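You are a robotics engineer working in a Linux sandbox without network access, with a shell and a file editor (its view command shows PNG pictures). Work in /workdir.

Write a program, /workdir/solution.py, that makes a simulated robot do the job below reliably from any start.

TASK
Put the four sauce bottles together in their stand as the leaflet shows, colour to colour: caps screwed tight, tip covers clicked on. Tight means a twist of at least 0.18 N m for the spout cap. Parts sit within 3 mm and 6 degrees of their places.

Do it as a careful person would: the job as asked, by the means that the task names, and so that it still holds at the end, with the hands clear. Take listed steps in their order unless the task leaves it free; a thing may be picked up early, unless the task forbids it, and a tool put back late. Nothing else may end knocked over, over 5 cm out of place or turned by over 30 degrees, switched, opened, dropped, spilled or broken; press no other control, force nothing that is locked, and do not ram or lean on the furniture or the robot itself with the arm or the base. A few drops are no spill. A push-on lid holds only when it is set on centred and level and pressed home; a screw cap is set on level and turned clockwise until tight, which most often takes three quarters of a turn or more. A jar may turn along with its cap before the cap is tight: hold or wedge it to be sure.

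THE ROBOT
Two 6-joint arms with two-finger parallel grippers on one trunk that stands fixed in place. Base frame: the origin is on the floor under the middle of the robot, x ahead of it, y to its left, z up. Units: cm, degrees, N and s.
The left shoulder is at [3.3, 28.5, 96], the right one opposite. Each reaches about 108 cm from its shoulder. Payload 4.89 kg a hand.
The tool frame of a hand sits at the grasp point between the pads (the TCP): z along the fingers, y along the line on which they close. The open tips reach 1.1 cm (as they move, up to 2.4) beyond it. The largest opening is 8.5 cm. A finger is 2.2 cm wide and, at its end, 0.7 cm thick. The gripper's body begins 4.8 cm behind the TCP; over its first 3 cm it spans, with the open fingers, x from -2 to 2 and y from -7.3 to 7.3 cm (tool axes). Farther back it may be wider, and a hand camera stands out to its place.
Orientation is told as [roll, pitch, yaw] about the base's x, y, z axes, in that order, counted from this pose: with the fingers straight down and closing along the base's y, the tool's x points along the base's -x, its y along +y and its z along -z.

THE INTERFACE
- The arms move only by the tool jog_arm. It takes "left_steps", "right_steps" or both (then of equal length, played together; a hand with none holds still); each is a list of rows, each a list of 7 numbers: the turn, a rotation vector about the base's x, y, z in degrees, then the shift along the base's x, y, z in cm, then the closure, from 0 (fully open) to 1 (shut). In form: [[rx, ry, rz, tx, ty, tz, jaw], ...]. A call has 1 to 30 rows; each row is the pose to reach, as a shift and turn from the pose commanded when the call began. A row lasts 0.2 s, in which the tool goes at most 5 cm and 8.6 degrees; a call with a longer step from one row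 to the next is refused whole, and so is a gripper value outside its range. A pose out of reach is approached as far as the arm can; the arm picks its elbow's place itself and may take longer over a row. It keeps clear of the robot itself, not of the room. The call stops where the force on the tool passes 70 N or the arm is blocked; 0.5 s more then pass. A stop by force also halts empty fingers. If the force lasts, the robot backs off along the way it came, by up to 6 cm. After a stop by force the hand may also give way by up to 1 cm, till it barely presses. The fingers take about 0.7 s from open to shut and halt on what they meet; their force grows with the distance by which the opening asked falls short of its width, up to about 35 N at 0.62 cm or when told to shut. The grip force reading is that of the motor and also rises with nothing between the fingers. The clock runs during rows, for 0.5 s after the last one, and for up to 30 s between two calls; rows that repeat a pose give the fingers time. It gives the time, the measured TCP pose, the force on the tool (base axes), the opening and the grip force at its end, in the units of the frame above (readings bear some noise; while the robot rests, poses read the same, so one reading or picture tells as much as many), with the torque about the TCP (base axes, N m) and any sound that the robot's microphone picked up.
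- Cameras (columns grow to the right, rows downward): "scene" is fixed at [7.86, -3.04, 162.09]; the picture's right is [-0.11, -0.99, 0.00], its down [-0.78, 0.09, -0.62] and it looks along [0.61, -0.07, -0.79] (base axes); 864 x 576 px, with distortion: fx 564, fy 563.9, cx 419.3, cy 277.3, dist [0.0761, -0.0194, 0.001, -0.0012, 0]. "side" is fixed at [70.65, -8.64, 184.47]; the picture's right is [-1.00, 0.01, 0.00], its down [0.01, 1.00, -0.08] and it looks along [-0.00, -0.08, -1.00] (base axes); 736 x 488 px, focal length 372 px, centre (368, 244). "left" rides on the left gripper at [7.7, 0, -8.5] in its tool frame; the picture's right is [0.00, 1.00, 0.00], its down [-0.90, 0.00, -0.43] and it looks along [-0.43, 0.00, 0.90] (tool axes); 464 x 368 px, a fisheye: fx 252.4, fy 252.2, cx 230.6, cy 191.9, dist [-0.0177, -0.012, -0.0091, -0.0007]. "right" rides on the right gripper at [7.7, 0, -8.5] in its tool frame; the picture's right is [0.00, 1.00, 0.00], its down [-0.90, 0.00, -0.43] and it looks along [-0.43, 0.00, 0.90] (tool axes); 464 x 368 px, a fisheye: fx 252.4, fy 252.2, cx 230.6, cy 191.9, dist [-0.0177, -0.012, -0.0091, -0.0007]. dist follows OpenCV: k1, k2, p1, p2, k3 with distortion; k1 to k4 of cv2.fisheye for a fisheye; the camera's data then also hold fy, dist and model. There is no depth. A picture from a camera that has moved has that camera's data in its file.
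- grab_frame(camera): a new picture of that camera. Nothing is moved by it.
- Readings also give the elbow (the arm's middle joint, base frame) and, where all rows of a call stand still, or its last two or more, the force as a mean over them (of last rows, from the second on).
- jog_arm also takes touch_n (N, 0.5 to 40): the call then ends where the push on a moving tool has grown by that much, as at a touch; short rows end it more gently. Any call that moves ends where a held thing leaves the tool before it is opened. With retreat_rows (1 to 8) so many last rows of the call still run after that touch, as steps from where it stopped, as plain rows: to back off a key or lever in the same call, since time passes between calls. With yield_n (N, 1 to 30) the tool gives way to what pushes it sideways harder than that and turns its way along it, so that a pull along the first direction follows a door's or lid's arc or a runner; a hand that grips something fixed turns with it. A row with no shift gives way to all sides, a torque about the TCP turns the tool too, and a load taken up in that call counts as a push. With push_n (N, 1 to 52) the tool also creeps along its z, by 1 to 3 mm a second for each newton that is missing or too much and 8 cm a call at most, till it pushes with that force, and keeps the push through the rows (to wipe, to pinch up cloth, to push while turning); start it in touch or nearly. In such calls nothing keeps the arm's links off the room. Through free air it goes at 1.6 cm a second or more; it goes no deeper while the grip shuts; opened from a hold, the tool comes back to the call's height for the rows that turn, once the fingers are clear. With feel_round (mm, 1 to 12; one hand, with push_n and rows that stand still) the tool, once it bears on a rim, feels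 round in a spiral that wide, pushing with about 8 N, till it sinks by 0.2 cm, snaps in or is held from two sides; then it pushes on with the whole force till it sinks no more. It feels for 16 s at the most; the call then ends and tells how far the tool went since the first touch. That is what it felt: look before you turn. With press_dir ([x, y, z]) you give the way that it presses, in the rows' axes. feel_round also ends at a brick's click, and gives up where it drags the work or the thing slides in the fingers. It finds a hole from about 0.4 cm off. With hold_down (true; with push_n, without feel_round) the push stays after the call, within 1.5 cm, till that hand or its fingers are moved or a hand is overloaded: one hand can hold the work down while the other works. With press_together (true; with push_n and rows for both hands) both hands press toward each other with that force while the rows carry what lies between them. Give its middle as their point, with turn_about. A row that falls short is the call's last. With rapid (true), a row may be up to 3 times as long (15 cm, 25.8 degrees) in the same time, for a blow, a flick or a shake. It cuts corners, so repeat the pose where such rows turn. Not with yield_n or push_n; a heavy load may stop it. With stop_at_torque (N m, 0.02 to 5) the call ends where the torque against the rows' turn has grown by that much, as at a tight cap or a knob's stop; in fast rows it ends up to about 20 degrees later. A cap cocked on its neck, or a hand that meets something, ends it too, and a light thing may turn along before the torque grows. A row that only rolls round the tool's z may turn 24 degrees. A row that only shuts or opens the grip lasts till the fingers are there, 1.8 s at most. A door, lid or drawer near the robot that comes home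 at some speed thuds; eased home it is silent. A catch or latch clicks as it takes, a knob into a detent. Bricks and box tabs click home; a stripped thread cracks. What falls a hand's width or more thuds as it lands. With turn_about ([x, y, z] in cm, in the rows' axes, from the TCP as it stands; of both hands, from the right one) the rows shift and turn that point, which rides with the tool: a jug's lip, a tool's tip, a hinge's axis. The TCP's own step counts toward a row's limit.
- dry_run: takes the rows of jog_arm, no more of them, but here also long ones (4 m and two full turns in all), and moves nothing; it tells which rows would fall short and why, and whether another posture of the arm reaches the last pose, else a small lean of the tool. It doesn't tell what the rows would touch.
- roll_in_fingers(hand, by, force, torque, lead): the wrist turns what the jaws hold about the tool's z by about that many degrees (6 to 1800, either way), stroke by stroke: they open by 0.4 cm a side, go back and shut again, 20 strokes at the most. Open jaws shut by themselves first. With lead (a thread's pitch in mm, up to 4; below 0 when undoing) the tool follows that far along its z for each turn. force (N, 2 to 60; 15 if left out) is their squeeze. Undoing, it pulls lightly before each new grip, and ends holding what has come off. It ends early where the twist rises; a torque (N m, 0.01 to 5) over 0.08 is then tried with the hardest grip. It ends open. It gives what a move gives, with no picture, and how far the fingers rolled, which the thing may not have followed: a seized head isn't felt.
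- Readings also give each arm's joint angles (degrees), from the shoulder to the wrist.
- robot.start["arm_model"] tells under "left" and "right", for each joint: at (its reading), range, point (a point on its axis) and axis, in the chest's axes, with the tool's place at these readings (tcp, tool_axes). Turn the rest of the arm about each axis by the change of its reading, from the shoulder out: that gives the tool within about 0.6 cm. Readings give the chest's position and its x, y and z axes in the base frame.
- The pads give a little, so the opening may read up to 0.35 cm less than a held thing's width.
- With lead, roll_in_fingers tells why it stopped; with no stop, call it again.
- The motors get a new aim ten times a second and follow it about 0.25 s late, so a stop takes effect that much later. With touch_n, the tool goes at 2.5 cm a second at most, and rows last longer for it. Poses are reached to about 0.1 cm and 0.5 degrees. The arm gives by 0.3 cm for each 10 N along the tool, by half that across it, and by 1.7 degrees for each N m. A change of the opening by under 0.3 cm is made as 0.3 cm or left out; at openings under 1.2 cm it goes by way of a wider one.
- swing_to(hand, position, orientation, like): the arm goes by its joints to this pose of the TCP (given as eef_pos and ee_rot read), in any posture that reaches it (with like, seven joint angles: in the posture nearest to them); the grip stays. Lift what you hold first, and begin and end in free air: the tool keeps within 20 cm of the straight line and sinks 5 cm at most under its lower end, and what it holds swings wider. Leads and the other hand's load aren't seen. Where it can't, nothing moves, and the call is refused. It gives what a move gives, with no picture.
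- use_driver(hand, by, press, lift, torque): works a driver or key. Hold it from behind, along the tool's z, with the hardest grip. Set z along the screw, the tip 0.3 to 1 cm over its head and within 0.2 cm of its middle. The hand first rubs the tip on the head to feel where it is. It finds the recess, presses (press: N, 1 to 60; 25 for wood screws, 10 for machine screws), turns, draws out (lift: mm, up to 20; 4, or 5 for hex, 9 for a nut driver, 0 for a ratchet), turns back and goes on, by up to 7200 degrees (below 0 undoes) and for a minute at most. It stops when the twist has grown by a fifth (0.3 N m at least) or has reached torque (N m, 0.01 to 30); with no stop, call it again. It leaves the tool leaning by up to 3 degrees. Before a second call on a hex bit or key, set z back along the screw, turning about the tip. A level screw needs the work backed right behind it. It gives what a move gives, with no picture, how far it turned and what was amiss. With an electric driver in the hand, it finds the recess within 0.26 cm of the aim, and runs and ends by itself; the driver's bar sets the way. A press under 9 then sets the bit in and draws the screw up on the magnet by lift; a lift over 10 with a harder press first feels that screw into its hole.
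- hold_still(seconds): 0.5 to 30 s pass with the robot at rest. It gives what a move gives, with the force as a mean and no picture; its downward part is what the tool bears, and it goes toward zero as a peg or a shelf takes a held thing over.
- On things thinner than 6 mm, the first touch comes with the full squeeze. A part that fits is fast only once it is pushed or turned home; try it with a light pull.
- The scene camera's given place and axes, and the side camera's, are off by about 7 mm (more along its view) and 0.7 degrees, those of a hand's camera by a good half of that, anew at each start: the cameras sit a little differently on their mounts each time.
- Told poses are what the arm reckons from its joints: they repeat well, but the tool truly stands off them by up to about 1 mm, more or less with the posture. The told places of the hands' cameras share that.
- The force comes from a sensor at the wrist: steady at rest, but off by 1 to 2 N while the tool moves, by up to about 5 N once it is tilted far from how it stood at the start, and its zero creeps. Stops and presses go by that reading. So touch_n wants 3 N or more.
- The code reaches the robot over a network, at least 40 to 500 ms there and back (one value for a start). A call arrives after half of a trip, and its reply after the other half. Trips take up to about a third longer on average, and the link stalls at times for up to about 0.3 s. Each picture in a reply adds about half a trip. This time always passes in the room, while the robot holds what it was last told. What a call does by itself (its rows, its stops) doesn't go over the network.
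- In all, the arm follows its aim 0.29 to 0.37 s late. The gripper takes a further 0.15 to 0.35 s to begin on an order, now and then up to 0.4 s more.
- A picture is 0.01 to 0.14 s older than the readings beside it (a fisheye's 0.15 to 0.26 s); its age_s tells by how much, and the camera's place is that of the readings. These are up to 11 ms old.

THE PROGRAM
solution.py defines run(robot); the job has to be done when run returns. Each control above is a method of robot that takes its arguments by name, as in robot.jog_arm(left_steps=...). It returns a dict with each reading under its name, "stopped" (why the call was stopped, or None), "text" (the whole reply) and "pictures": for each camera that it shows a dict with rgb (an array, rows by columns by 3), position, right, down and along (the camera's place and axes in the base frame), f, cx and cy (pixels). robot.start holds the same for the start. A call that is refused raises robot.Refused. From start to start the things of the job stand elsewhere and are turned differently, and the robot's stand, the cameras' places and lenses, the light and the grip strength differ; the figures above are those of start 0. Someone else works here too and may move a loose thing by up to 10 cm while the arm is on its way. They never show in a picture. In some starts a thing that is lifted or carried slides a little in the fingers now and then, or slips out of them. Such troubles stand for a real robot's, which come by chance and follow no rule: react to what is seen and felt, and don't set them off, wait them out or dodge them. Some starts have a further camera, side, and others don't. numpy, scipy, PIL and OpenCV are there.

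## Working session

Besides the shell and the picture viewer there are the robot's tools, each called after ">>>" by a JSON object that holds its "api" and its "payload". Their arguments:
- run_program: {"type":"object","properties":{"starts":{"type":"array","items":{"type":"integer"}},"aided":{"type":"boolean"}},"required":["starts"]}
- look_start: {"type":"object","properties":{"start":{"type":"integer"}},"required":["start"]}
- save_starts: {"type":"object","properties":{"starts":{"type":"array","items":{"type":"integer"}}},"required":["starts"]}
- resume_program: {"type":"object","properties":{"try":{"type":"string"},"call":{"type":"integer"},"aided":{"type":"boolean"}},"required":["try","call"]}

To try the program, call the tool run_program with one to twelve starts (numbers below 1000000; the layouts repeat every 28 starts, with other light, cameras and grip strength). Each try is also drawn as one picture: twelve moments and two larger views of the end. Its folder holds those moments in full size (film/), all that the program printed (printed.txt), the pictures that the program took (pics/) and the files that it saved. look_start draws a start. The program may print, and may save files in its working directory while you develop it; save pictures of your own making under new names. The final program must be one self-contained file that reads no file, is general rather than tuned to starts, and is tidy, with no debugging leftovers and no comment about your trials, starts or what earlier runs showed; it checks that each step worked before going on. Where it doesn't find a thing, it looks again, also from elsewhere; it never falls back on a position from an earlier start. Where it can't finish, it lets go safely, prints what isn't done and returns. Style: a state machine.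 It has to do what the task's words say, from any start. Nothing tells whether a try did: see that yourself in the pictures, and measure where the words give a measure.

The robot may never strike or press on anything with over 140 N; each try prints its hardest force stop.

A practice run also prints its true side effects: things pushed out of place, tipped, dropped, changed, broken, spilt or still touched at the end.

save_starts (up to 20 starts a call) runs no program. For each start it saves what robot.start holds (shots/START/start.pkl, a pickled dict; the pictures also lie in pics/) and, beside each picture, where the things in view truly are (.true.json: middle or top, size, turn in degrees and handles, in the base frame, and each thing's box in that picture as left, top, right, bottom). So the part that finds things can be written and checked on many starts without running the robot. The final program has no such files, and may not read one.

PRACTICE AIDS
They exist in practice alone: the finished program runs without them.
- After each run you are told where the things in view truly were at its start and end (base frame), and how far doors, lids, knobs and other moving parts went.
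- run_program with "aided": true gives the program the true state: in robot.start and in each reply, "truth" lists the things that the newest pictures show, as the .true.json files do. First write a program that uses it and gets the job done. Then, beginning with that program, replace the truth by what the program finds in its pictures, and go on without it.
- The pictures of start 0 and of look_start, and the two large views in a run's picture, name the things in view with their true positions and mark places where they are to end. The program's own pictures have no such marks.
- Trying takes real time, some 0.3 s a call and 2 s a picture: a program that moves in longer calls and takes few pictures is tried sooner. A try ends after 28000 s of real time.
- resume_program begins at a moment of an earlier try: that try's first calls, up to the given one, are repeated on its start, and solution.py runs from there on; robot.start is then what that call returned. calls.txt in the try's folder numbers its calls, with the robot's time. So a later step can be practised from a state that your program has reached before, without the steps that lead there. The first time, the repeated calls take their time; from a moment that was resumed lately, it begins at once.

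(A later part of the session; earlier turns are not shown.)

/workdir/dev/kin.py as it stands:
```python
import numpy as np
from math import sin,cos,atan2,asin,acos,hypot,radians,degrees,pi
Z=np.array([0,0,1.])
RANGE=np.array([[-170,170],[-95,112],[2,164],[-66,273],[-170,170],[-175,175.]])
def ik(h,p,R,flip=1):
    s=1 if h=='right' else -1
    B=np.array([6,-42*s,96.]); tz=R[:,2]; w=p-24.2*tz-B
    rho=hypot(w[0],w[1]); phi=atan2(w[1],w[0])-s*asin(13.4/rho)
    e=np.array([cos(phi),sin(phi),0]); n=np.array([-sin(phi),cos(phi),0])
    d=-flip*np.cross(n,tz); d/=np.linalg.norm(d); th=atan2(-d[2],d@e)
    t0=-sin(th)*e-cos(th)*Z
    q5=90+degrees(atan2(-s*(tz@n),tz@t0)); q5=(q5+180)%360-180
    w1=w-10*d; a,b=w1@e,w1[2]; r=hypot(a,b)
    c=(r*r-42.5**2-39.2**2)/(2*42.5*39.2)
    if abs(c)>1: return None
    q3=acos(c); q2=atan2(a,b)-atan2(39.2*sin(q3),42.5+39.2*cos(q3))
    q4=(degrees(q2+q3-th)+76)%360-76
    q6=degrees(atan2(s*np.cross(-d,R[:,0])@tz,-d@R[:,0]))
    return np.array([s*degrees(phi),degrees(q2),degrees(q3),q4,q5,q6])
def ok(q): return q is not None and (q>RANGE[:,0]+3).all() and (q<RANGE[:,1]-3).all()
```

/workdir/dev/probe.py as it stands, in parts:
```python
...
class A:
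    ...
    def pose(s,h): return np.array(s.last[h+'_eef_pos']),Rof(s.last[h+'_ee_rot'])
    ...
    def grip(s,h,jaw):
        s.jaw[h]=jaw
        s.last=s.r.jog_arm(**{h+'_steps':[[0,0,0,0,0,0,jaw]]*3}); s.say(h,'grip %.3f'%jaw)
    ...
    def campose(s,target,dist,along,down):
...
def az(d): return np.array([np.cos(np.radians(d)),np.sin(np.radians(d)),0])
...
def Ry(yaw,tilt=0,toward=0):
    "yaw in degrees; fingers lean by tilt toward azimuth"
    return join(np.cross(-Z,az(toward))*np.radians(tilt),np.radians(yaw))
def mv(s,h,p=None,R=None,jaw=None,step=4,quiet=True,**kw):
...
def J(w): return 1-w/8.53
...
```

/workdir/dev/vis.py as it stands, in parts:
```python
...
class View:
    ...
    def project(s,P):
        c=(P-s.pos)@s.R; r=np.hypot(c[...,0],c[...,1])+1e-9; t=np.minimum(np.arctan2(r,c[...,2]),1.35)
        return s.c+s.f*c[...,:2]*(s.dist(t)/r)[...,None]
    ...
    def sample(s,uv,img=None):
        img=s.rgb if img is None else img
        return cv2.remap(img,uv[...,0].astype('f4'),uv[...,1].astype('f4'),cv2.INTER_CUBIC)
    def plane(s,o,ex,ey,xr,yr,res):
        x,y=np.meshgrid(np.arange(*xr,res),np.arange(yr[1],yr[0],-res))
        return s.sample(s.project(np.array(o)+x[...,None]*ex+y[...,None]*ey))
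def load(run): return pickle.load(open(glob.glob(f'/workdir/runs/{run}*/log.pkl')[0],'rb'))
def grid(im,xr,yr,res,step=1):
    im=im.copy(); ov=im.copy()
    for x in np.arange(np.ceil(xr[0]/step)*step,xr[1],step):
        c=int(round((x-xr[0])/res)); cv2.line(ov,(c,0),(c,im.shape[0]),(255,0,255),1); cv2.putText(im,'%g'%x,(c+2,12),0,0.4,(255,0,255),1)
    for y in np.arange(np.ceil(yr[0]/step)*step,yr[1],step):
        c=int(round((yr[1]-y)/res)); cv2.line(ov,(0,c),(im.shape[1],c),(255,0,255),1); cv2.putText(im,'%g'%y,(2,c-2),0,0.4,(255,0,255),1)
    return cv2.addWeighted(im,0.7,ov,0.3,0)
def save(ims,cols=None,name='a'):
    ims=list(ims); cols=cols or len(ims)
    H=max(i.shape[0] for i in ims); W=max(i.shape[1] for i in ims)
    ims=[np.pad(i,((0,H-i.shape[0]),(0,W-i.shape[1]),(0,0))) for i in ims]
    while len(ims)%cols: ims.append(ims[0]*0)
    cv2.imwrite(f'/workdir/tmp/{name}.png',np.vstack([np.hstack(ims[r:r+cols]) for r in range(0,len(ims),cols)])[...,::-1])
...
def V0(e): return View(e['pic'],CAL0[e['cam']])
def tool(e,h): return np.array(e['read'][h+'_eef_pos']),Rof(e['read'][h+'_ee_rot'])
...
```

View /workdir/tmp/a.png

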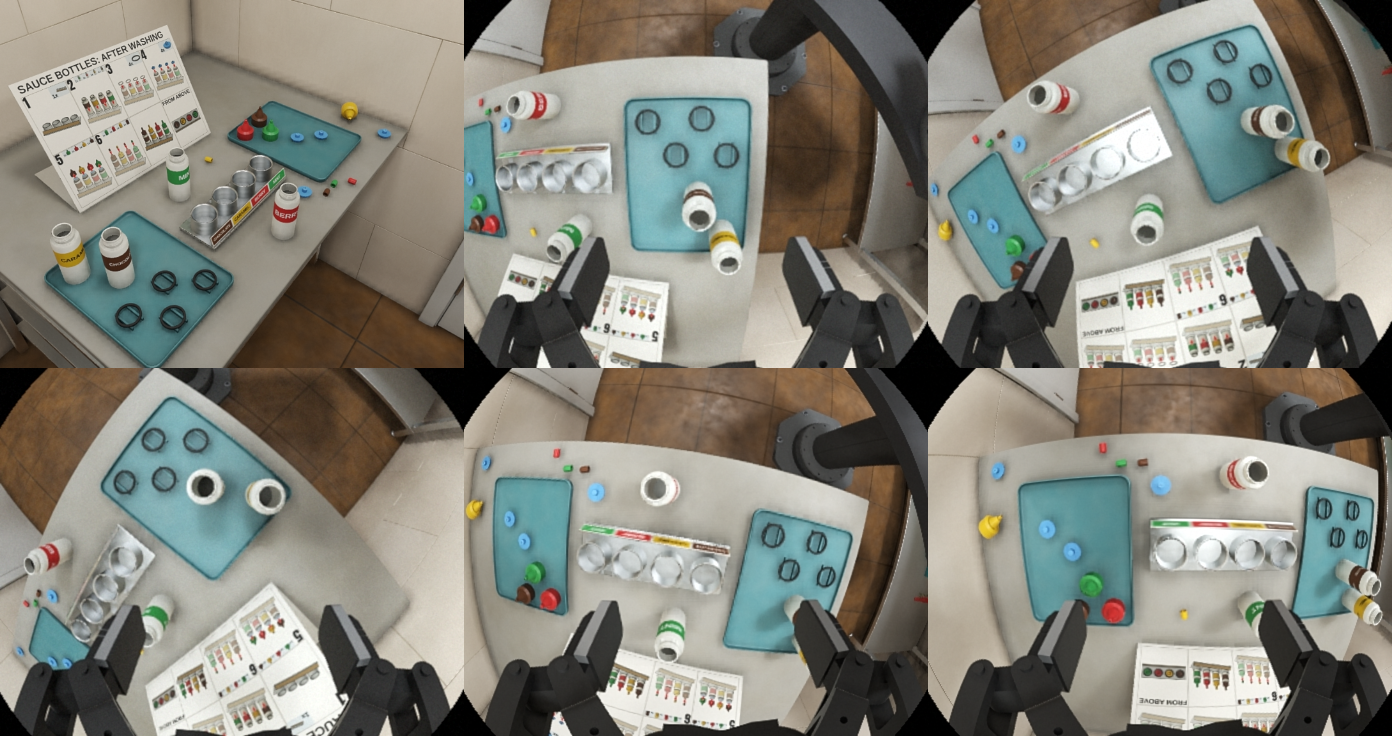

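```bash
cd /workdir; cat > solution.py <<'E'
import sys; sys.path.insert(0,'/workdir/dev')
from probe import *
def run(robot):
    a=A(robot); log=[]
    def shot(h,tag):
        r=robot.grab_frame(camera=h)
        log.append(dict(tag=tag,cam=h,pic=r['pictures'][h],truth=r.get('truth'),read={k:v for k,v in a.last.items() if k not in('pictures','text','truth')}))
    for h in('left','right'):
        p=a.pose(h)[0]; a.mv(h,[p[0]-3,p[1],110],Ry(0)); a.mv(h,[30,55 if h=='left' else -55,112],Ry(0))
    shot('scene','parked')
    for h,views in(('left',[(44,24,45,0),(58,28,10,0),(62,6,0,0)]),('right',[(52,-10,45,0),(70,-16,45,0),(76,-36,10,0),(86,-22,-10,20)])):
        for x,y,yaw,t in views:
            a.mv(h,[x,y,107],Ry(yaw,t,yaw))
            a.last=robot.jog_arm(**{h+'_steps':[[0]*7]}); shot(h,f'{x} {y}')
        a.mv(h,[30,55 if h=='left' else -55,112],Ry(0))
    pickle.dump(log,open('log.pkl','wb'))
E
python - <<'E'
import sys; sys.path.insert(0,'/workdir/dev')
from probe import *
for h,views in(('left',[(44,24,45,0),(58,28,10,0),(62,6,0,0)]),('right',[(52,-10,45,0),(70,-16,45,0),(76,-36,10,0),(86,-22,-10,20)])):
    for x,y,yaw,t in views: print(ik(h,np.array([x,y,107.]),Ry(yaw,t,yaw)))
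E
```

```text
[  6.76266732 -11.98183395 111.33990178  99.35806783  90.
  51.76266732]
[  0.66009603   4.8789807   95.62454446 100.50352516  90.
  10.66009603]
[21.12328981 22.44128488 73.53521649 95.97650137 90.         21.12328981]
[ 20.98909916   7.87341418  92.26367777 100.13709195  90.
 -24.01090084]
[ 10.92436608  26.07469099  68.27699509  94.35168608  90.
 -34.07563392]
[ -6.09625099  27.82765693  65.66065233  93.48830926  90.
 -16.09625099]
[  6.31826843  36.54397466  58.87449508 114.67318494  95.51453879
  15.38214344]
```

>>> {"api": "run_program", "payload": {"starts": [28,29,30,31,32,33,34,35,36,37], "aided": true}}

```text
start 28: the program ran to its end; ended at 39 s after 28 calls; force stops 0; side effects: none; picture: runs/025_start28/film.png
truly, at the start (base frame, cm): bottle stand middle [66.0, -7.0, 74.4], turned -45.0 degrees; chocolate bottle middle [46.9, 17.7, 79.1], turned -45.0 degrees; neck seal middle [38.0, 16.0, 73.6], turned -45.0 degrees; drip valve middle [62.1, -25.6, 73.0], turned 165.0 degrees; caramel bottle middle [64.9, 8.7, 78.5], turned 49.0 degrees; neck seal middle [44.4, 9.6, 73.6], turned -45.0 degrees; drip valve middle [86.5, -27.5, 73.6], turned -45.0 degrees; berry bottle middle [53.5, -15.3, 78.5], turned 121.0 degrees; neck seal middle [36.6, 8.2, 73.6], turned -45.0 degrees; drip valve middle [76.3, -43.0, 73.0], turned -115.0 degrees; mint bottle middle [51.2, -5.9, 78.5], turned -128.0 degrees; neck seal middle [43.7, 1.8, 73.6], turned -45.0 degrees; drip valve middle [94.5, -45.8, 73.0], turned -3.0 degrees; spout cap middle [100.8, -42.3, 73.7], turned -49.0 degrees; tip cover middle [70.1, -36.2, 72.7], turned 132.0 degrees; spout cap middle [96.0, -26.4, 75.3], turned -45.0 degrees
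truly, at the end (base frame, cm): bottle stand middle [66.0, -7.0, 74.4], turned -45.0 degrees; chocolate bottle middle [46.9, 17.7, 79.1], turned -45.0 degrees; neck seal middle [38.0, 16.0, 73.6], turned -45.0 degrees; drip valve middle [62.1, -25.6, 73.0], turned 165.0 degrees; caramel bottle middle [64.9, 8.7, 78.5], turned 49.0 degrees; neck seal middle [44.4, 9.6, 73.6], turned -45.0 degrees; drip valve middle [86.5, -27.5, 73.6], turned -45.0 degrees; berry bottle middle [53.5, -15.3, 78.5], turned 121.0 degrees; neck seal middle [36.6, 8.2, 73.6], turned -45.0 degrees; drip valve middle [76.3, -43.0, 73.0], turned -115.0 degrees; mint bottle middle [51.2, -5.9, 78.5], turned -128.0 degrees; neck seal middle [43.7, 1.8, 73.6], turned -45.0 degrees; drip valve middle [94.5, -45.8, 73.0], turned -3.0 degrees; spout cap middle [100.8, -42.3, 73.7], turned -49.0 degrees; tip cover middle [70.1, -36.2, 72.7], turned 132.0 degrees; spout cap middle [96.0, -26.4, 75.3], turned -45.0 degrees

start 29: the program ran to its end; ended at 39 s after 28 calls; force stops 0; side effects: none; picture: runs/025_start29/film.png
truly, at the start (base frame, cm): bottle stand middle [72.6, 8.2, 74.4], turned -48.0 degrees; chocolate bottle middle [54.0, 31.9, 79.1], turned -45.0 degrees; neck seal middle [45.1, 30.1, 73.6], turned -45.0 degrees; drip valve middle [90.5, -34.0, 73.0], turned -66.0 degrees; caramel bottle middle [63.8, 31.7, 79.1], turned 30.0 degrees; neck seal middle [51.5, 23.7, 73.6], turned -45.0 degrees; drip valve middle [95.0, -11.4, 73.6], turned -45.0 degrees; berry bottle middle [72.6, 24.3, 78.5], turned -144.0 degrees; neck seal middle [43.7, 22.3, 73.6], turned -45.0 degrees; drip valve middle [70.1, -9.9, 73.0], turned 79.0 degrees; mint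 bottle middle [64.9, 50.7, 78.5], turned -89.0 degrees; neck seal middle [50.8, 16.0, 73.6], turned -45.0 degrees; drip valve middle [75.1, -13.3, 73.0], turned 149.0 degrees; spout cap middle [88.6, 14.4, 73.7], turned -78.0 degrees; tip cover middle [83.9, -24.8, 72.7], turned -28.0 degrees; spout cap middle [104.6, -10.3, 75.3], turned -45.0 degrees
truly, at the end (base frame, cm): bottle stand middle [72.6, 8.2, 74.4], turned -48.0 degrees; chocolate bottle middle [54.0, 31.9, 79.1], turned -45.0 degrees; neck seal middle [45.1, 30.1, 73.6], turned -45.0 degrees; drip valve middle [90.5, -34.0, 73.0], turned -66.0 degrees; caramel bottle middle [63.8, 31.7, 79.1], turned 30.0 degrees; neck seal middle [51.5, 23.7, 73.6], turned -45.0 degrees; drip valve middle [95.0, -11.4, 73.6], turned -45.0 degrees; berry bottle middle [72.6, 24.3, 78.5], turned -144.0 degrees; neck seal middle [43.7, 22.3, 73.6], turned -45.0 degrees; drip valve middle [70.1, -9.9, 73.0], turned 79.0 degrees; mint bottle middle [64.9, 50.7, 78.5], turned -89.0 degrees; neck seal middle [50.8, 16.0, 73.6], turned -45.0 degrees; drip valve middle [75.1, -13.3, 73.0], turned 149.0 degrees; spout cap middle [88.6, 14.4, 73.7], turned -78.0 degrees; tip cover middle [83.9, -24.8, 72.7], turned -28.0 degrees; spout cap middle [104.6, -10.3, 75.3], turned -45.0 degrees

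start 30: the program ran to its end; ended at 49 s after 28 calls; force stops 0; side effects: none; picture: runs/025_start30/film.png
truly, at the start (base frame, cm): bottle stand middle [73.6, 9.4, 74.4], turned -43.0 degrees; chocolate bottle middle [54.0, 31.9, 79.1], turned -45.0 degrees; neck seal middle [45.1, 30.1, 73.6], turned -45.0 degrees; drip valve middle [66.0, -7.7, 73.0], turned 59.0 degrees; caramel bottle middle [34.1, 19.4, 78.5], turned -128.0 degrees; neck seal middle [51.5, 23.7, 73.6], turned -45.0 degrees; drip valve middle [91.8, -13.6, 73.6], turned -42.0 degrees; berry bottle middle [61.7, 4.7, 78.5], turned -117.0 degrees; neck seal middle [43.7, 22.3, 73.6], turned -45.0 degrees; drip valve middle [67.6, -14.4, 73.0], turned 38.0 degrees; mint bottle middle [64.8, 29.6, 79.1], turned -162.0 degrees; neck seal middle [50.8, 16.0, 73.6], turned -45.0 degrees; drip valve middle [98.1, -31.2, 73.0], turned -156.0 degrees; spout cap middle [108.4, -17.8, 73.7], turned 134.0 degrees; tip cover middle [71.8, -6.8, 72.7], turned -63.0 degrees; spout cap middle [104.1, -25.1, 74.2], turned 170.0 degrees
truly, at the end (base frame, cm): bottle stand middle [73.6, 9.4, 74.4], turned -43.0 degrees; chocolate bottle middle [54.0, 31.9, 79.1], turned -45.0 degrees; neck seal middle [45.1, 30.1, 73.6], turned -45.0 degrees; drip valve middle [66.0, -7.7, 73.0], turned 59.0 degrees; caramel bottle middle [34.1, 19.4, 78.5], turned -128.0 degrees; neck seal middle [51.5, 23.7, 73.6], turned -45.0 degrees; drip valve middle [91.8, -13.6, 73.6], turned -42.0 degrees; berry bottle middle [61.7, 4.7, 78.5], turned -117.0 degrees; neck seal middle [43.7, 22.3, 73.6], turned -45.0 degrees; drip valve middle [67.6, -14.4, 73.0], turned 38.0 degrees; mint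 bottle middle [64.8, 29.6, 79.1], turned -162.0 degrees; neck seal middle [50.8, 16.0, 73.6], turned -45.0 degrees; drip valve middle [98.1, -31.2, 73.0], turned -156.0 degrees; spout cap middle [108.4, -17.8, 73.7], turned 134.0 degrees; tip cover middle [71.8, -6.8, 72.7], turned -63.0 degrees; spout cap middle [104.1, -25.1, 74.2], turned 170.0 degrees

start 31: the program ran to its end; ended at 47 s after 28 calls; force stops 0; side effects: none; picture: runs/025_start31/film.png
truly, at the start (base frame, cm): bottle stand middle [66.0, -7.0, 74.4], turned -45.0 degrees; chocolate bottle middle [46.9, 17.7, 79.1], turned -45.0 degrees; neck seal middle [38.0, 16.0, 73.6], turned -45.0 degrees; drip valve middle [84.5, -51.0, 73.0], turned 133.0 degrees; caramel bottle middle [41.8, 22.1, 79.1], turned 142.0 degrees; neck seal middle [44.4, 9.6, 73.6], turned -45.0 degrees; drip valve middle [86.5, -27.5, 73.6], turned -45.0 degrees; berry bottle middle [61.8, 35.0, 78.5], turned 25.0 degrees; neck seal middle [36.6, 8.2, 73.6], turned -45.0 degrees; drip valve middle [77.3, -40.4, 73.3], turned -34.0 degrees; mint bottle middle [34.4, 0.6, 78.5], turned 38.0 degrees; neck seal middle [43.7, 1.8, 73.6], turned -45.0 degrees; drip valve middle [94.3, -44.3, 73.0], turned 103.0 degrees; spout cap middle [78.6, -5.9, 73.7], turned -86.0 degrees; tip cover middle [63.5, -26.1, 72.7], turned 120.0 degrees; spout cap middle [108.6, -17.4, 74.2], turned 151.0 degrees
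truly, at the end (base frame, cm): bottle stand middle [66.0, -7.0, 74.4], turned -45.0 degrees; chocolate bottle middle [46.9, 17.7, 79.1], turned -45.0 degrees; neck seal middle [38.0, 16.0, 73.6], turned -45.0 degrees; drip valve middle [84.5, -51.0, 73.0], turned 133.0 degrees; caramel bottle middle [41.8, 22.1, 79.1], turned 142.0 degrees; neck seal middle [44.4, 9.6, 73.6], turned -45.0 degrees; drip valve middle [86.5, -27.5, 73.6], turned -45.0 degrees; berry bottle middle [61.8, 35.0, 78.5], turned 25.0 degrees; neck seal middle [36.6, 8.2, 73.6], turned -45.0 degrees; drip valve middle [77.3, -40.4, 73.3], turned -34.0 degrees; mint bottle middle [34.4, 0.6, 78.5], turned 38.0 degrees; neck seal middle [43.7, 1.8, 73.6], turned -45.0 degrees; drip valve middle [94.3, -44.3, 73.0], turned 103.0 degrees; spout cap middle [78.6, -5.9, 73.7], turned -86.0 degrees; tip cover middle [63.5, -26.1, 72.7], turned 120.0 degrees; spout cap middle [108.6, -17.4, 74.2], turned 151.0 degrees

start 32: the program ran to its end; ended at 46 s after 28 calls; force stops 0; side effects: none; picture: runs/025_start32/film.png
truly, at the start (base frame, cm): bottle stand middle [64.4, -7.5, 74.4], turned -44.0 degrees; chocolate bottle middle [46.9, 17.7, 79.1], turned -45.0 degrees; neck seal middle [38.0, 16.0, 73.6], turned -45.0 degrees; drip valve middle [55.1, -15.7, 73.0], turned 85.0 degrees; caramel bottle middle [64.4, 38.2, 78.5], turned 58.0 degrees; neck seal middle [44.4, 9.6, 73.6], turned -45.0 degrees; drip valve middle [86.5, -27.5, 73.6], turned -45.0 degrees; berry bottle middle [30.6, -1.1, 78.5], turned -144.0 degrees; neck seal middle [36.6, 8.2, 73.6], turned -45.0 degrees; drip valve middle [88.7, -50.4, 73.0], turned -15.0 degrees; mint bottle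 middle [72.0, 4.5, 78.5], turned -174.0 degrees; neck seal middle [43.7, 1.8, 73.6], turned -45.0 degrees; drip valve middle [73.5, -39.0, 73.0], turned 45.0 degrees; spout cap middle [91.0, -45.3, 73.7], turned -156.0 degrees; tip cover middle [84.8, -3.7, 72.7], turned 68.0 degrees; spout cap middle [96.0, -26.5, 75.3], turned -45.0 degrees
truly, at the end (base frame, cm): bottle stand middle [64.4, -7.5, 74.4], turned -44.0 degrees; chocolate bottle middle [46.9, 17.7, 79.1], turned -45.0 degrees; neck seal middle [38.0, 16.0, 73.6], turned -45.0 degrees; drip valve middle [55.1, -15.7, 73.0], turned 85.0 degrees; caramel bottle middle [64.4, 38.2, 78.5], turned 58.0 degrees; neck seal middle [44.4, 9.6, 73.6], turned -45.0 degrees; drip valve middle [86.5, -27.5, 73.6], turned -45.0 degrees; berry bottle middle [30.6, -1.1, 78.5], turned -144.0 degrees; neck seal middle [36.6, 8.2, 73.6], turned -45.0 degrees; drip valve middle [88.7, -50.4, 73.0], turned -15.0 degrees; mint bottle middle [72.0, 4.5, 78.5], turned -174.0 degrees; neck seal middle [43.7, 1.8, 73.6], turned -45.0 degrees; drip valve middle [73.5, -39.0, 73.0], turned 45.0 degrees; spout cap middle [91.0, -45.3, 73.7], turned -156.0 degrees; tip cover middle [84.8, -3.7, 72.7], turned 68.0 degrees; spout cap middle [96.0, -26.5, 75.3], turned -45.0 degrees

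start 33: the program ran to its end; ended at 51 s after 28 calls; force stops 0; side effects: none; picture: runs/025_start33/film.png
truly, at the start (base frame, cm): bottle stand middle [75.7, -11.1, 74.4], turned -45.0 degrees; chocolate bottle middle [57.5, 14.2, 79.1], turned -45.0 degrees; neck seal middle [48.6, 12.4, 73.6], turned -45.0 degrees; drip valve middle [96.8, -55.5, 73.0], turned 78.0 degrees; caramel bottle middle [59.5, 22.8, 79.1], turned -45.0 degrees; neck seal middle [55.0, 6.1, 73.6], turned -45.0 degrees; drip valve middle [97.1, -31.0, 73.6], turned -45.0 degrees; berry bottle middle [65.7, -19.8, 78.5], turned -94.0 degrees; neck seal middle [47.2, 4.7, 73.6], turned -45.0 degrees; drip valve middle [76.7, -27.6, 73.0], turned 51.0 degrees; mint bottle middle [79.9, 1.8, 78.5], turned 141.0 degrees; neck seal middle [54.3, -1.7, 73.6], turned -45.0 degrees; drip valve middle [97.4, -37.8, 73.6], turned -45.0 degrees; spout cap middle [105.9, -22.2, 75.3], turned -45.0 degrees; tip cover middle [76.0, -32.8, 72.7], turned 53.0 degrees; spout cap middle [105.0, -48.3, 74.2], turned 162.0 degrees
truly, at the end (base frame, cm): bottle stand middle [75.7, -11.1, 74.4], turned -45.0 degrees; chocolate bottle middle [57.5, 14.2, 79.1], turned -45.0 degrees; neck seal middle [48.6, 12.4, 73.6], turned -45.0 degrees; drip valve middle [96.8, -55.5, 73.0], turned 78.0 degrees; caramel bottle middle [59.5, 22.8, 79.1], turned -45.0 degrees; neck seal middle [55.0, 6.1, 73.6], turned -45.0 degrees; drip valve middle [97.1, -31.0, 73.6], turned -45.0 degrees; berry bottle middle [65.7, -19.8, 78.5], turned -94.0 degrees; neck seal middle [47.2, 4.7, 73.6], turned -45.0 degrees; drip valve middle [76.7, -27.6, 73.0], turned 51.0 degrees; mint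 bottle middle [79.9, 1.8, 78.5], turned 141.0 degrees; neck seal middle [54.3, -1.7, 73.6], turned -45.0 degrees; drip valve middle [97.4, -37.8, 73.6], turned -45.0 degrees; spout cap middle [105.9, -22.2, 75.3], turned -45.0 degrees; tip cover middle [76.0, -32.8, 72.7], turned 53.0 degrees; spout cap middle [105.0, -48.3, 74.2], turned 162.0 degrees

start 34: the program ran to its end; ended at 40 s after 28 calls; force stops 0; side effects: none; picture: runs/025_start34/film.png
truly, at the start (base frame, cm): bottle stand middle [76.2, -9.0, 74.4], turned -46.0 degrees; chocolate bottle middle [57.5, 14.2, 79.1], turned -45.0 degrees; neck seal middle [48.7, 12.4, 73.6], turned -45.0 degrees; drip valve middle [103.8, -45.5, 73.0], turned 62.0 degrees; caramel bottle middle [66.7, 30.8, 78.5], turned 46.0 degrees; neck seal middle [55.0, 6.1, 73.6], turned -45.0 degrees; drip valve middle [97.1, -31.1, 73.6], turned -45.0 degrees; berry bottle middle [55.8, -14.9, 78.5], turned 161.0 degrees; neck seal middle [47.2, 4.7, 73.6], turned -45.0 degrees; drip valve middle [88.1, -45.3, 73.0], turned 81.0 degrees; mint bottle middle [50.3, -8.8, 78.5], turned -54.0 degrees; neck seal middle [54.3, -1.7, 73.6], turned -45.0 degrees; drip valve middle [91.5, -51.5, 73.0], turned 154.0 degrees; spout cap middle [105.9, -22.2, 75.3], turned -45.0 degrees; tip cover middle [77.9, -26.7, 72.7], turned -105.0 degrees; spout cap middle [99.4, -54.8, 74.2], turned 78.0 degrees
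truly, at the end (base frame, cm): bottle stand middle [76.2, -9.0, 74.4], turned -46.0 degrees; chocolate bottle middle [57.5, 14.2, 79.1], turned -45.0 degrees; neck seal middle [48.7, 12.4, 73.6], turned -45.0 degrees; drip valve middle [103.8, -45.5, 73.0], turned 62.0 degrees; caramel bottle middle [66.7, 30.8, 78.5], turned 46.0 degrees; neck seal middle [55.0, 6.1, 73.6], turned -45.0 degrees; drip valve middle [97.1, -31.1, 73.6], turned -45.0 degrees; berry bottle middle [55.8, -14.9, 78.5], turned 161.0 degrees; neck seal middle [47.2, 4.7, 73.6], turned -45.0 degrees; drip valve middle [88.1, -45.3, 73.0], turned 81.0 degrees; mint bottle middle [50.3, -8.8, 78.5], turned -54.0 degrees; neck seal middle [54.3, -1.7, 73.6], turned -45.0 degrees; drip valve middle [91.5, -51.5, 73.0], turned 154.0 degrees; spout cap middle [105.9, -22.2, 75.3], turned -45.0 degrees; tip cover middle [77.9, -26.7, 72.7], turned -105.0 degrees; spout cap middle [99.4, -54.8, 74.2], turned 78.0 degrees

start 35: the program ran to its end; ended at 49 s after 28 calls; force stops 0; side effects: none; picture: runs/025_start35/film.png
truly, at the start (base frame, cm): bottle stand middle [69.5, -3.5, 74.4], turned -45.0 degrees; chocolate bottle middle [50.4, 21.3, 79.1], turned -45.0 degrees; neck seal middle [41.6, 19.5, 73.6], turned -45.0 degrees; drip valve middle [85.1, -18.3, 73.6], turned -45.0 degrees; caramel bottle middle [39.3, 1.9, 78.5], turned 121.0 degrees; neck seal middle [47.9, 13.1, 73.6], turned -45.0 degrees; drip valve middle [90.0, -24.0, 73.6], turned -45.0 degrees; berry bottle middle [55.6, -12.0, 78.5], turned -104.0 degrees; neck seal middle [40.2, 11.7, 73.6], turned -45.0 degrees; drip valve middle [70.8, -30.3, 73.0], turned 109.0 degrees; mint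 bottle middle [82.5, 3.4, 78.5], turned -61.0 degrees; neck seal middle [47.2, 5.4, 73.6], turned -45.0 degrees; drip valve middle [76.2, -37.1, 73.0], turned 80.0 degrees; spout cap middle [98.9, -15.2, 75.3], turned -45.0 degrees; tip cover middle [66.7, -12.7, 72.7], turned 74.0 degrees; spout cap middle [105.6, -31.7, 74.2], turned -18.0 degrees
truly, at the end (base frame, cm): bottle stand middle [69.5, -3.5, 74.4], turned -45.0 degrees; chocolate bottle middle [50.4, 21.3, 79.1], turned -45.0 degrees; neck seal middle [41.6, 19.5, 73.6], turned -45.0 degrees; drip valve middle [85.1, -18.3, 73.6], turned -45.0 degrees; caramel bottle middle [39.3, 1.9, 78.5], turned 121.0 degrees; neck seal middle [47.9, 13.1, 73.6], turned -45.0 degrees; drip valve middle [90.0, -24.0, 73.6], turned -45.0 degrees; berry bottle middle [55.6, -12.0, 78.5], turned -104.0 degrees; neck seal middle [40.2, 11.7, 73.6], turned -45.0 degrees; drip valve middle [70.8, -30.3, 73.0], turned 109.0 degrees; mint bottle middle [82.5, 3.4, 78.5], turned -61.0 degrees; neck seal middle [47.2, 5.4, 73.6], turned -45.0 degrees; drip valve middle [76.2, -37.1, 73.0], turned 80.0 degrees; spout cap middle [98.9, -15.2, 75.3], turned -45.0 degrees; tip cover middle [66.7, -12.7, 72.7], turned 74.0 degrees; spout cap middle [105.6, -31.7, 74.2], turned -18.0 degrees

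start 36: the program ran to its end; ended at 42 s after 28 calls; force stops 0; side effects: none; picture: runs/025_start36/film.png
truly, at the start (base frame, cm): bottle stand middle [68.4, -4.2, 74.4], turned -41.0 degrees; chocolate bottle middle [50.4, 21.3, 79.1], turned -45.0 degrees; neck seal middle [41.6, 19.5, 73.6], turned -45.0 degrees; drip valve middle [85.6, 4.2, 73.0], turned 39.0 degrees; caramel bottle middle [76.0, 14.7, 78.5], turned 87.0 degrees; neck seal middle [47.9, 13.1, 73.6], turned -45.0 degrees; drip valve middle [90.0, -24.0, 73.6], turned -45.0 degrees; berry bottle middle [45.2, -4.8, 78.5], turned 83.0 degrees; neck seal middle [40.2, 11.7, 73.6], turned -45.0 degrees; drip valve middle [67.6, -18.0, 73.0], turned -169.0 degrees; mint bottle middle [34.2, 5.6, 78.5], turned -177.0 degrees; neck seal middle [47.2, 5.4, 73.6], turned -45.0 degrees; drip valve middle [90.4, -30.7, 73.6], turned -45.0 degrees; spout cap middle [89.9, -48.8, 73.7], turned -146.0 degrees; tip cover middle [97.0, -36.5, 72.7], turned -112.0 degrees; spout cap middle [105.5, -33.4, 74.2], turned 11.0 degrees
truly, at the end (base frame, cm): bottle stand middle [68.4, -4.2, 74.4], turned -41.0 degrees; chocolate bottle middle [50.4, 21.3, 79.1], turned -45.0 degrees; neck seal middle [41.6, 19.5, 73.6], turned -45.0 degrees; drip valve middle [85.6, 4.2, 73.0], turned 39.0 degrees; caramel bottle middle [76.0, 14.7, 78.5], turned 87.0 degrees; neck seal middle [47.9, 13.1, 73.6], turned -45.0 degrees; drip valve middle [90.0, -24.0, 73.6], turned -45.0 degrees; berry bottle middle [45.2, -4.8, 78.5], turned 83.0 degrees; neck seal middle [40.2, 11.7, 73.6], turned -45.0 degrees; drip valve middle [67.6, -18.0, 73.0], turned -169.0 degrees; mint bottle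 middle [34.2, 5.6, 78.5], turned -177.0 degrees; neck seal middle [47.2, 5.4, 73.6], turned -45.0 degrees; drip valve middle [90.4, -30.7, 73.6], turned -45.0 degrees; spout cap middle [89.9, -48.8, 73.7], turned -146.0 degrees; tip cover middle [97.0, -36.5, 72.7], turned -112.0 degrees; spout cap middle [105.5, -33.4, 74.2], turned 11.0 degrees

start 37: the program ran to its end; ended at 38 s after 28 calls; force stops 0; side effects: none; picture: runs/025_start37/film.png
truly, at the start (base frame, cm): bottle stand middle [71.7, 0.3, 74.4], turned -44.0 degrees; chocolate bottle middle [54.0, 24.8, 79.1], turned -45.0 degrees; neck seal middle [45.1, 23.0, 73.6], turned -45.0 degrees; drip valve middle [60.8, -10.3, 73.0], turned 103.0 degrees; caramel bottle middle [56.9, 32.4, 79.1], turned 144.0 degrees; neck seal middle [51.5, 16.7, 73.6], turned -45.0 degrees; drip valve middle [92.7, -19.1, 73.6], turned -42.0 degrees; berry bottle middle [76.8, 43.0, 78.5], turned -146.0 degrees; neck seal middle [43.7, 15.3, 73.6], turned -45.0 degrees; drip valve middle [80.1, 14.2, 73.0], turned 69.0 degrees; mint bottle middle [67.0, 24.3, 79.1], turned -66.0 degrees; neck seal middle [50.8, 8.9, 73.6], turned -45.0 degrees; drip valve middle [86.6, 9.3, 73.0], turned 178.0 degrees; spout cap middle [86.7, -39.9, 73.7], turned -148.0 degrees; tip cover middle [73.1, -24.7, 72.7], turned -54.0 degrees; spout cap middle [79.8, -29.3, 74.2], turned -13.0 degrees
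truly, at the end (base frame, cm): bottle stand middle [71.7, 0.3, 74.4], turned -44.0 degrees; chocolate bottle middle [54.0, 24.8, 79.1], turned -45.0 degrees; neck seal middle [45.1, 23.0, 73.6], turned -45.0 degrees; drip valve middle [60.8, -10.3, 73.0], turned 103.0 degrees; caramel bottle middle [56.9, 32.4, 79.1], turned 144.0 degrees; neck seal middle [51.5, 16.7, 73.6], turned -45.0 degrees; drip valve middle [92.7, -19.1, 73.6], turned -42.0 degrees; berry bottle middle [76.8, 43.0, 78.5], turned -146.0 degrees; neck seal middle [43.7, 15.3, 73.6], turned -45.0 degrees; drip valve middle [80.1, 14.2, 73.0], turned 69.0 degrees; mint bottle middle [67.0, 24.3, 79.1], turned -66.0 degrees; neck seal middle [50.8, 8.9, 73.6], turned -45.0 degrees; drip valve middle [86.6, 9.3, 73.0], turned 178.0 degrees; spout cap middle [86.7, -39.9, 73.7], turned -148.0 degrees; tip cover middle [73.1, -24.7, 72.7], turned -54.0 degrees; spout cap middle [79.8, -29.3, 74.2], turned -13.0 degrees
```

```bash
cd /workdir; cat >> dev/vis.py <<'E'
a0=np.radians(-45); U=np.array([np.cos(a0),np.sin(a0),0]); V=np.array([-np.sin(a0),np.cos(a0),0])
def survey(s):
    L=pickle.load(open(glob.glob(f'/workdir/runs/02[5-9]_start{s}/log.pkl')[0],'rb'))
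    se=[t for t in L[0]['truth'] if t['name']=='neck seal'][0]
    return L,np.array([se['centre'][0]+28,se['centre'][1]-23,72])
E
python - <<'E'
import sys; sys.path.insert(0,'dev')
from vis import *
out=[]
for s in (28,29,30,31,32,33):
    L,O=survey(s); ims=[]; 
    xr,yr,res=(-48,60),(-28,50),0.17
    for e in L[1:]:
        v=View(e['pic']); x,y=np.meshgrid(np.arange(*xr,res),np.arange(yr[1],yr[0],-res))
        P=O+x[...,None]*U+y[...,None]*V; uv=v.project(P); im=v.sample(uv).astype('f4')
        ok=(uv[...,0]>3)&(uv[...,0]<460)&(uv[...,1]>3)&(uv[...,1]<335)&(np.hypot(uv[...,0]-231,uv[...,1]-192)<235)&~((uv[...,1]>230)&(abs(uv[...,0]-231)>75))
        w=ok/np.linalg.norm(P-v.pos,axis=-1); ims.append((im,w))
    W=np.array([w for i,w in ims]); k=W.argmax(0)
    im=np.take_along_axis(np.array([i for i,w in ims]),k[None,...,None],0)[0]*(W.max(0)>0)[...,None]
    out.append(grid(im.clip(0,255).astype('u1'),xr,yr,res,10))
save(out,3)
E
```

```text
(no output)
```

View /workdir/tmp/a.png

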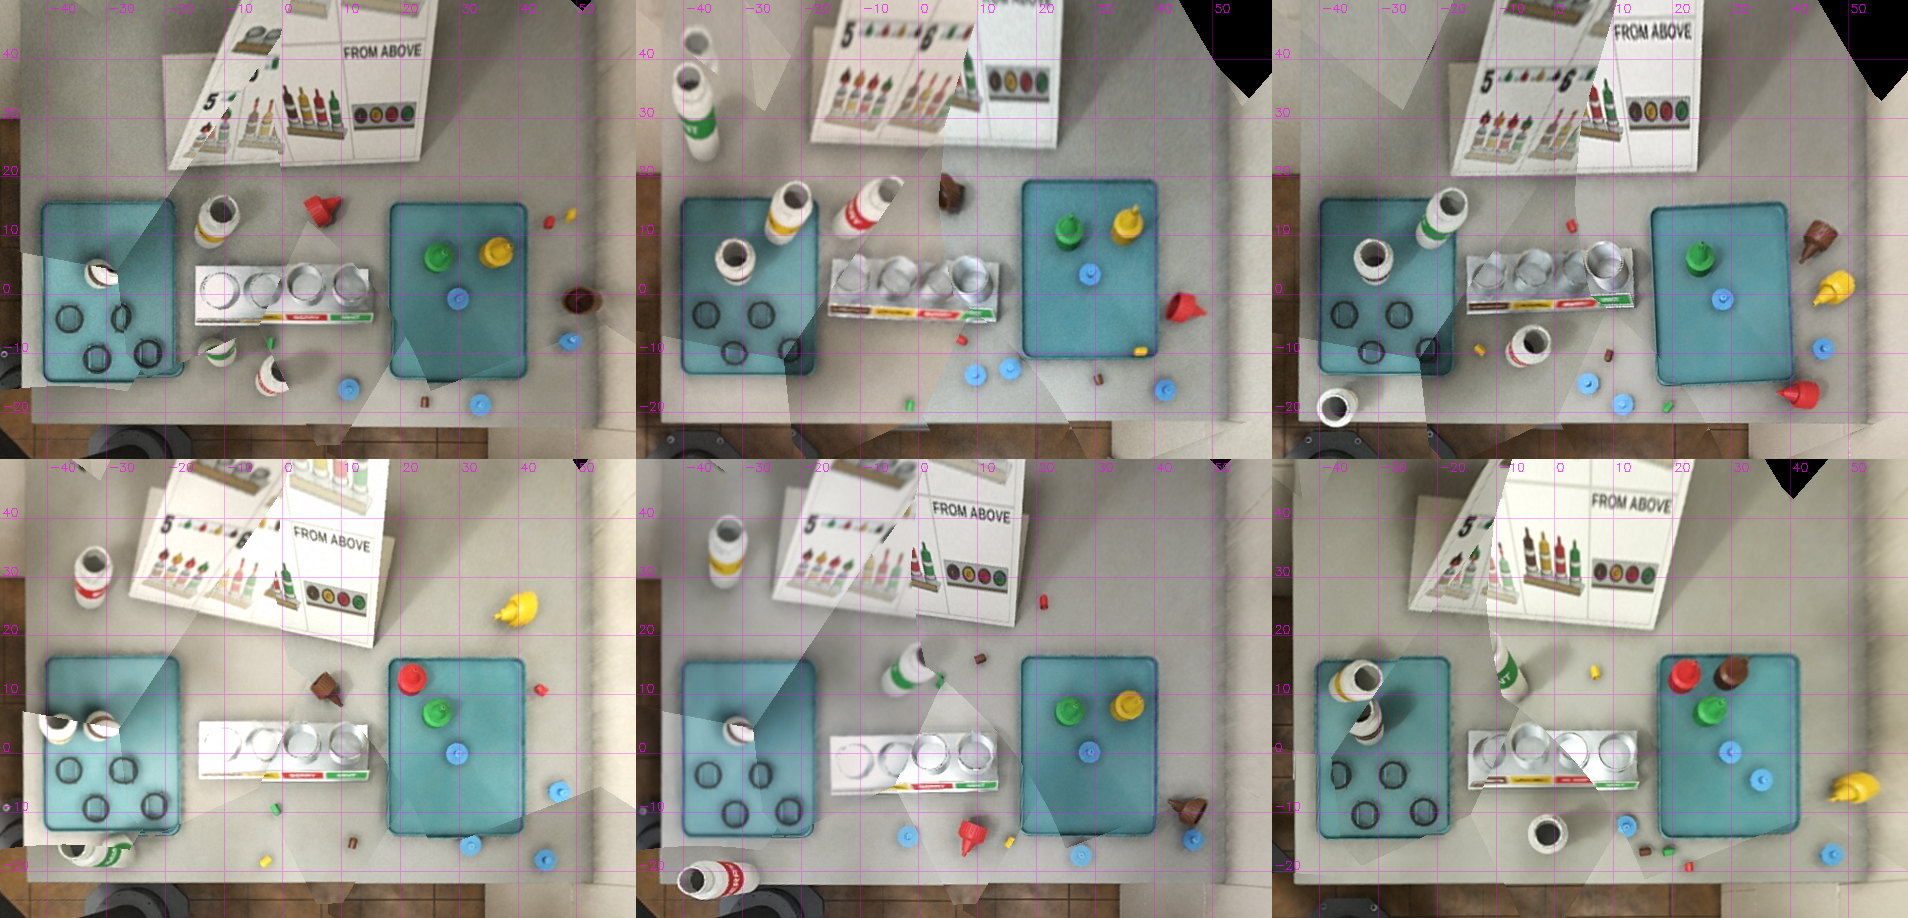

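```bash
cd /workdir; cat > solution.py <<'E'
import sys; sys.path.insert(0,'/workdir/dev')
from probe import *
def run(robot):
    a=A(robot); h='right'; l='left'
    a.mv(l,[50,25,108],Ry(0)); a.mv(h,[70,-25,96],Ry(-50))
    d=az(-50)
    a.mv(l,*a.campose(np.array([70,-25,104.]),32,d,Z))
    for yaw,w in((-50,8.53),(-50,5.6),(-50,3),(-50,0),(40,3),(40,8.53)):
        a.mv(h,[70,-25,96],Ry(yaw),jaw=J(w)); a.grip(h,J(w)); a.shot(l,f'{yaw} {w}')
E
```

```text
(no output)
```

>>> {"api": "run_program", "payload": {"starts": [0]}}

```text
start 0: the program ran to its end; ended at 28 s after 21 calls; force stops 0; side effects: none; picture: runs/026_start0/film.png
truly, at the start (base frame, cm): bottle stand middle [66.0, -7.0, 74.4], turned -45.0 degrees; chocolate bottle middle [46.9, 17.7, 79.1], turned -45.0 degrees; neck seal middle [38.0, 16.0, 73.6], turned -45.0 degrees; drip valve middle [62.1, -25.6, 73.0], turned 165.0 degrees; caramel bottle middle [64.9, 8.7, 78.5], turned 49.0 degrees; neck seal middle [44.4, 9.6, 73.6], turned -45.0 degrees; drip valve middle [86.5, -27.5, 73.6], turned -45.0 degrees; berry bottle middle [53.5, -15.3, 78.5], turned 121.0 degrees; neck seal middle [36.6, 8.2, 73.6], turned -45.0 degrees; drip valve middle [76.3, -43.0, 73.0], turned -115.0 degrees; mint bottle middle [51.2, -5.9, 78.5], turned -128.0 degrees; neck seal middle [43.7, 1.8, 73.6], turned -45.0 degrees; drip valve middle [94.5, -45.8, 73.0], turned -3.0 degrees; spout cap middle [100.8, -42.3, 73.7], turned -49.0 degrees; tip cover middle [70.1, -36.2, 72.7], turned 132.0 degrees; spout cap middle [96.0, -26.4, 75.3], turned -45.0 degrees
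truly, at the end (base frame, cm): bottle stand middle [66.0, -7.0, 74.4], turned -45.0 degrees; chocolate bottle middle [46.9, 17.7, 79.1], turned -45.0 degrees; neck seal middle [38.0, 16.0, 73.6], turned -45.0 degrees; drip valve middle [62.1, -25.6, 73.0], turned 165.0 degrees; caramel bottle middle [64.9, 8.7, 78.5], turned 49.0 degrees; neck seal middle [44.4, 9.6, 73.6], turned -45.0 degrees; drip valve middle [86.5, -27.5, 73.6], turned -45.0 degrees; berry bottle middle [53.5, -15.3, 78.5], turned 121.0 degrees; neck seal middle [36.6, 8.2, 73.6], turned -45.0 degrees; drip valve middle [76.3, -43.0, 73.0], turned -115.0 degrees; mint bottle middle [51.2, -5.9, 78.5], turned -128.0 degrees; neck seal middle [43.7, 1.8, 73.6], turned -45.0 degrees; drip valve middle [94.5, -45.8, 73.0], turned -3.0 degrees; spout cap middle [100.8, -42.3, 73.7], turned -49.0 degrees; tip cover middle [70.1, -36.2, 72.7], turned 132.0 degrees; spout cap middle [96.0, -26.4, 75.3], turned -45.0 degrees
grip 0.000 right [70.04, -25.0, 95.95] [0.2, 0.1, -49.9] F [-0.3, 0.2, -0.2] T [-0.05, -0.04, 0.0] open 8.53 0.1 None 11.4 []
grip 0.343 right [69.97, -25.0, 96.01] [0.2, 0.1, -49.9] F [-0.3, 0.5, 0.1] T [-0.07, -0.04, 0.0] open 5.63 0.1 None 14.3 []
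grip 0.648 right [69.97, -24.99, 96.01] [-0.1, -0.2, -50.4] F [-0.4, 0.2, -0.5] T [-0.03, -0.06, 0.0] open 3.04 0.0 None 17.3 []
grip 1.000 right [70.09, -25.02, 96.02] [-0.5, 0.1, -49.9] F [-0.4, 0.5, -0.2] T [-0.08, -0.07, 0.02] open 0.0 26.5 None 20.2 []
grip 0.648 right [70.02, -24.97, 95.95] [0.3, 0.4, 40.0] F [-0.1, 0.2, 0.0] T [-0.04, 0.0, 0.0] open 2.99 0.0 None 24.8 []
grip 0.000 right [69.95, -25.01, 96.04] [0.0, -0.4, 40.0] F [0.1, 0.5, 0.1] T [-0.07, 0.0, -0.01] open 8.53 0.0 None 27.9 []
```

```bash
cd /workdir; python - <<'E'
import sys; sys.path.insert(0,'dev')
from vis import *
L=load('026'); out=[]
for i in (0,1,2,4):
    e=L[i]; v=V0(e); p,R=tool(e,'right')
    ex=R[:,1] if i<4 else R[:,0]
    xr,yr,res=(-12,12),(-4,24),0.05
    im=v.plane(p,ex,-R[:,2],xr,yr,res); im=(255*(im/255)**0.55).astype('u1')
    out.append(grid(im,xr,yr,res,2)); print(R.T@(v.pos-p))
save(out,4)
E
```

```text
[31.81906202  0.35988751 -7.75938141]
[31.77384372  0.41321337 -7.69928045]
[31.72756975  0.08906698 -7.86707852]
[-0.2187528  31.81066248 -7.65137636]
```

View /workdir/tmp/a.png

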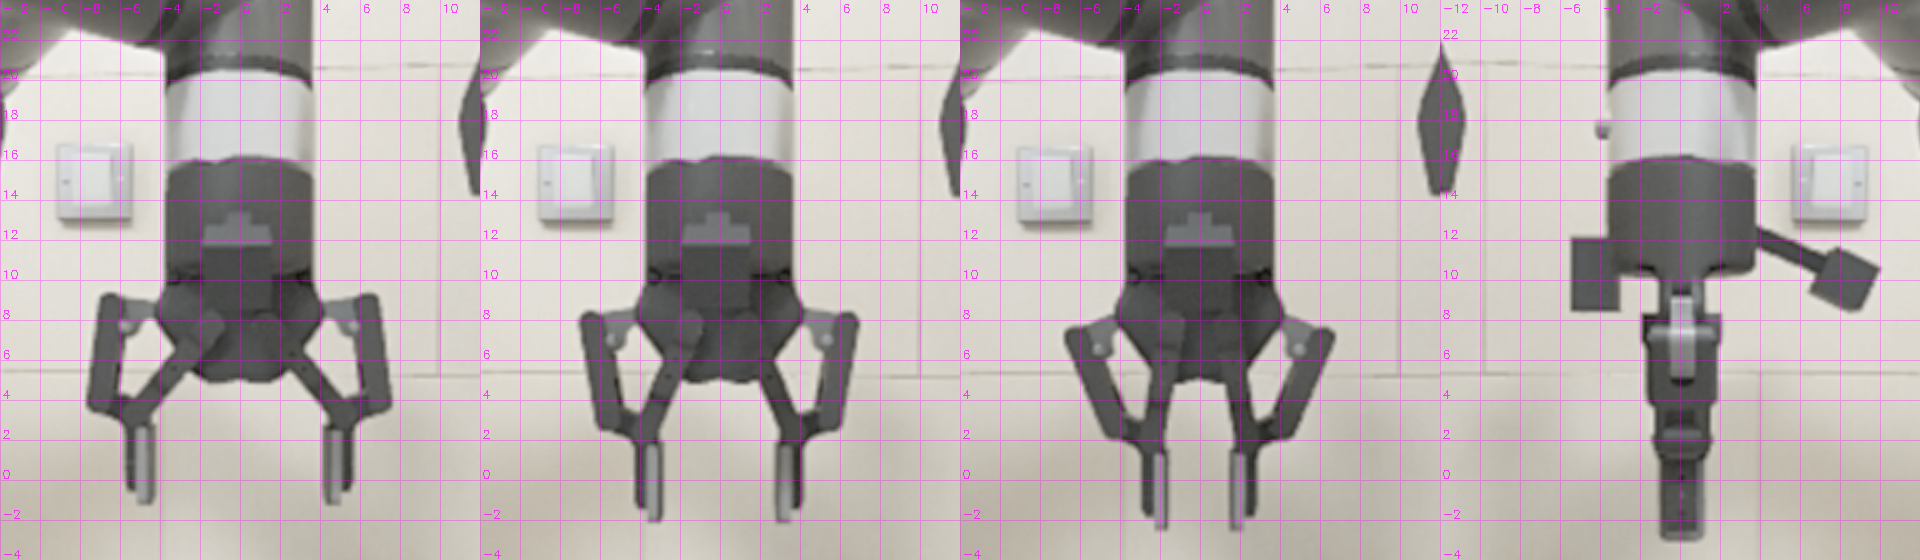

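```bash
cd /workdir; python - <<'E'
import sys; sys.path.insert(0,'dev')
from vis import *
out=[]
for s,h in((28,'left'),(28,'right'),(31,'right')):
    L,O=survey(s); E=[e for e in L if e['cam']==h]
    im=np.max([e['pic']['rgb'] for e in E],0)
    im=cv2.resize((255*(im[200:]/255)**0.7).astype('u1'),None,fx=3,fy=3,interpolation=cv2.INTER_CUBIC)
    out.append(im)
save(out[:2],1)
E
```

```text
(no output)
```

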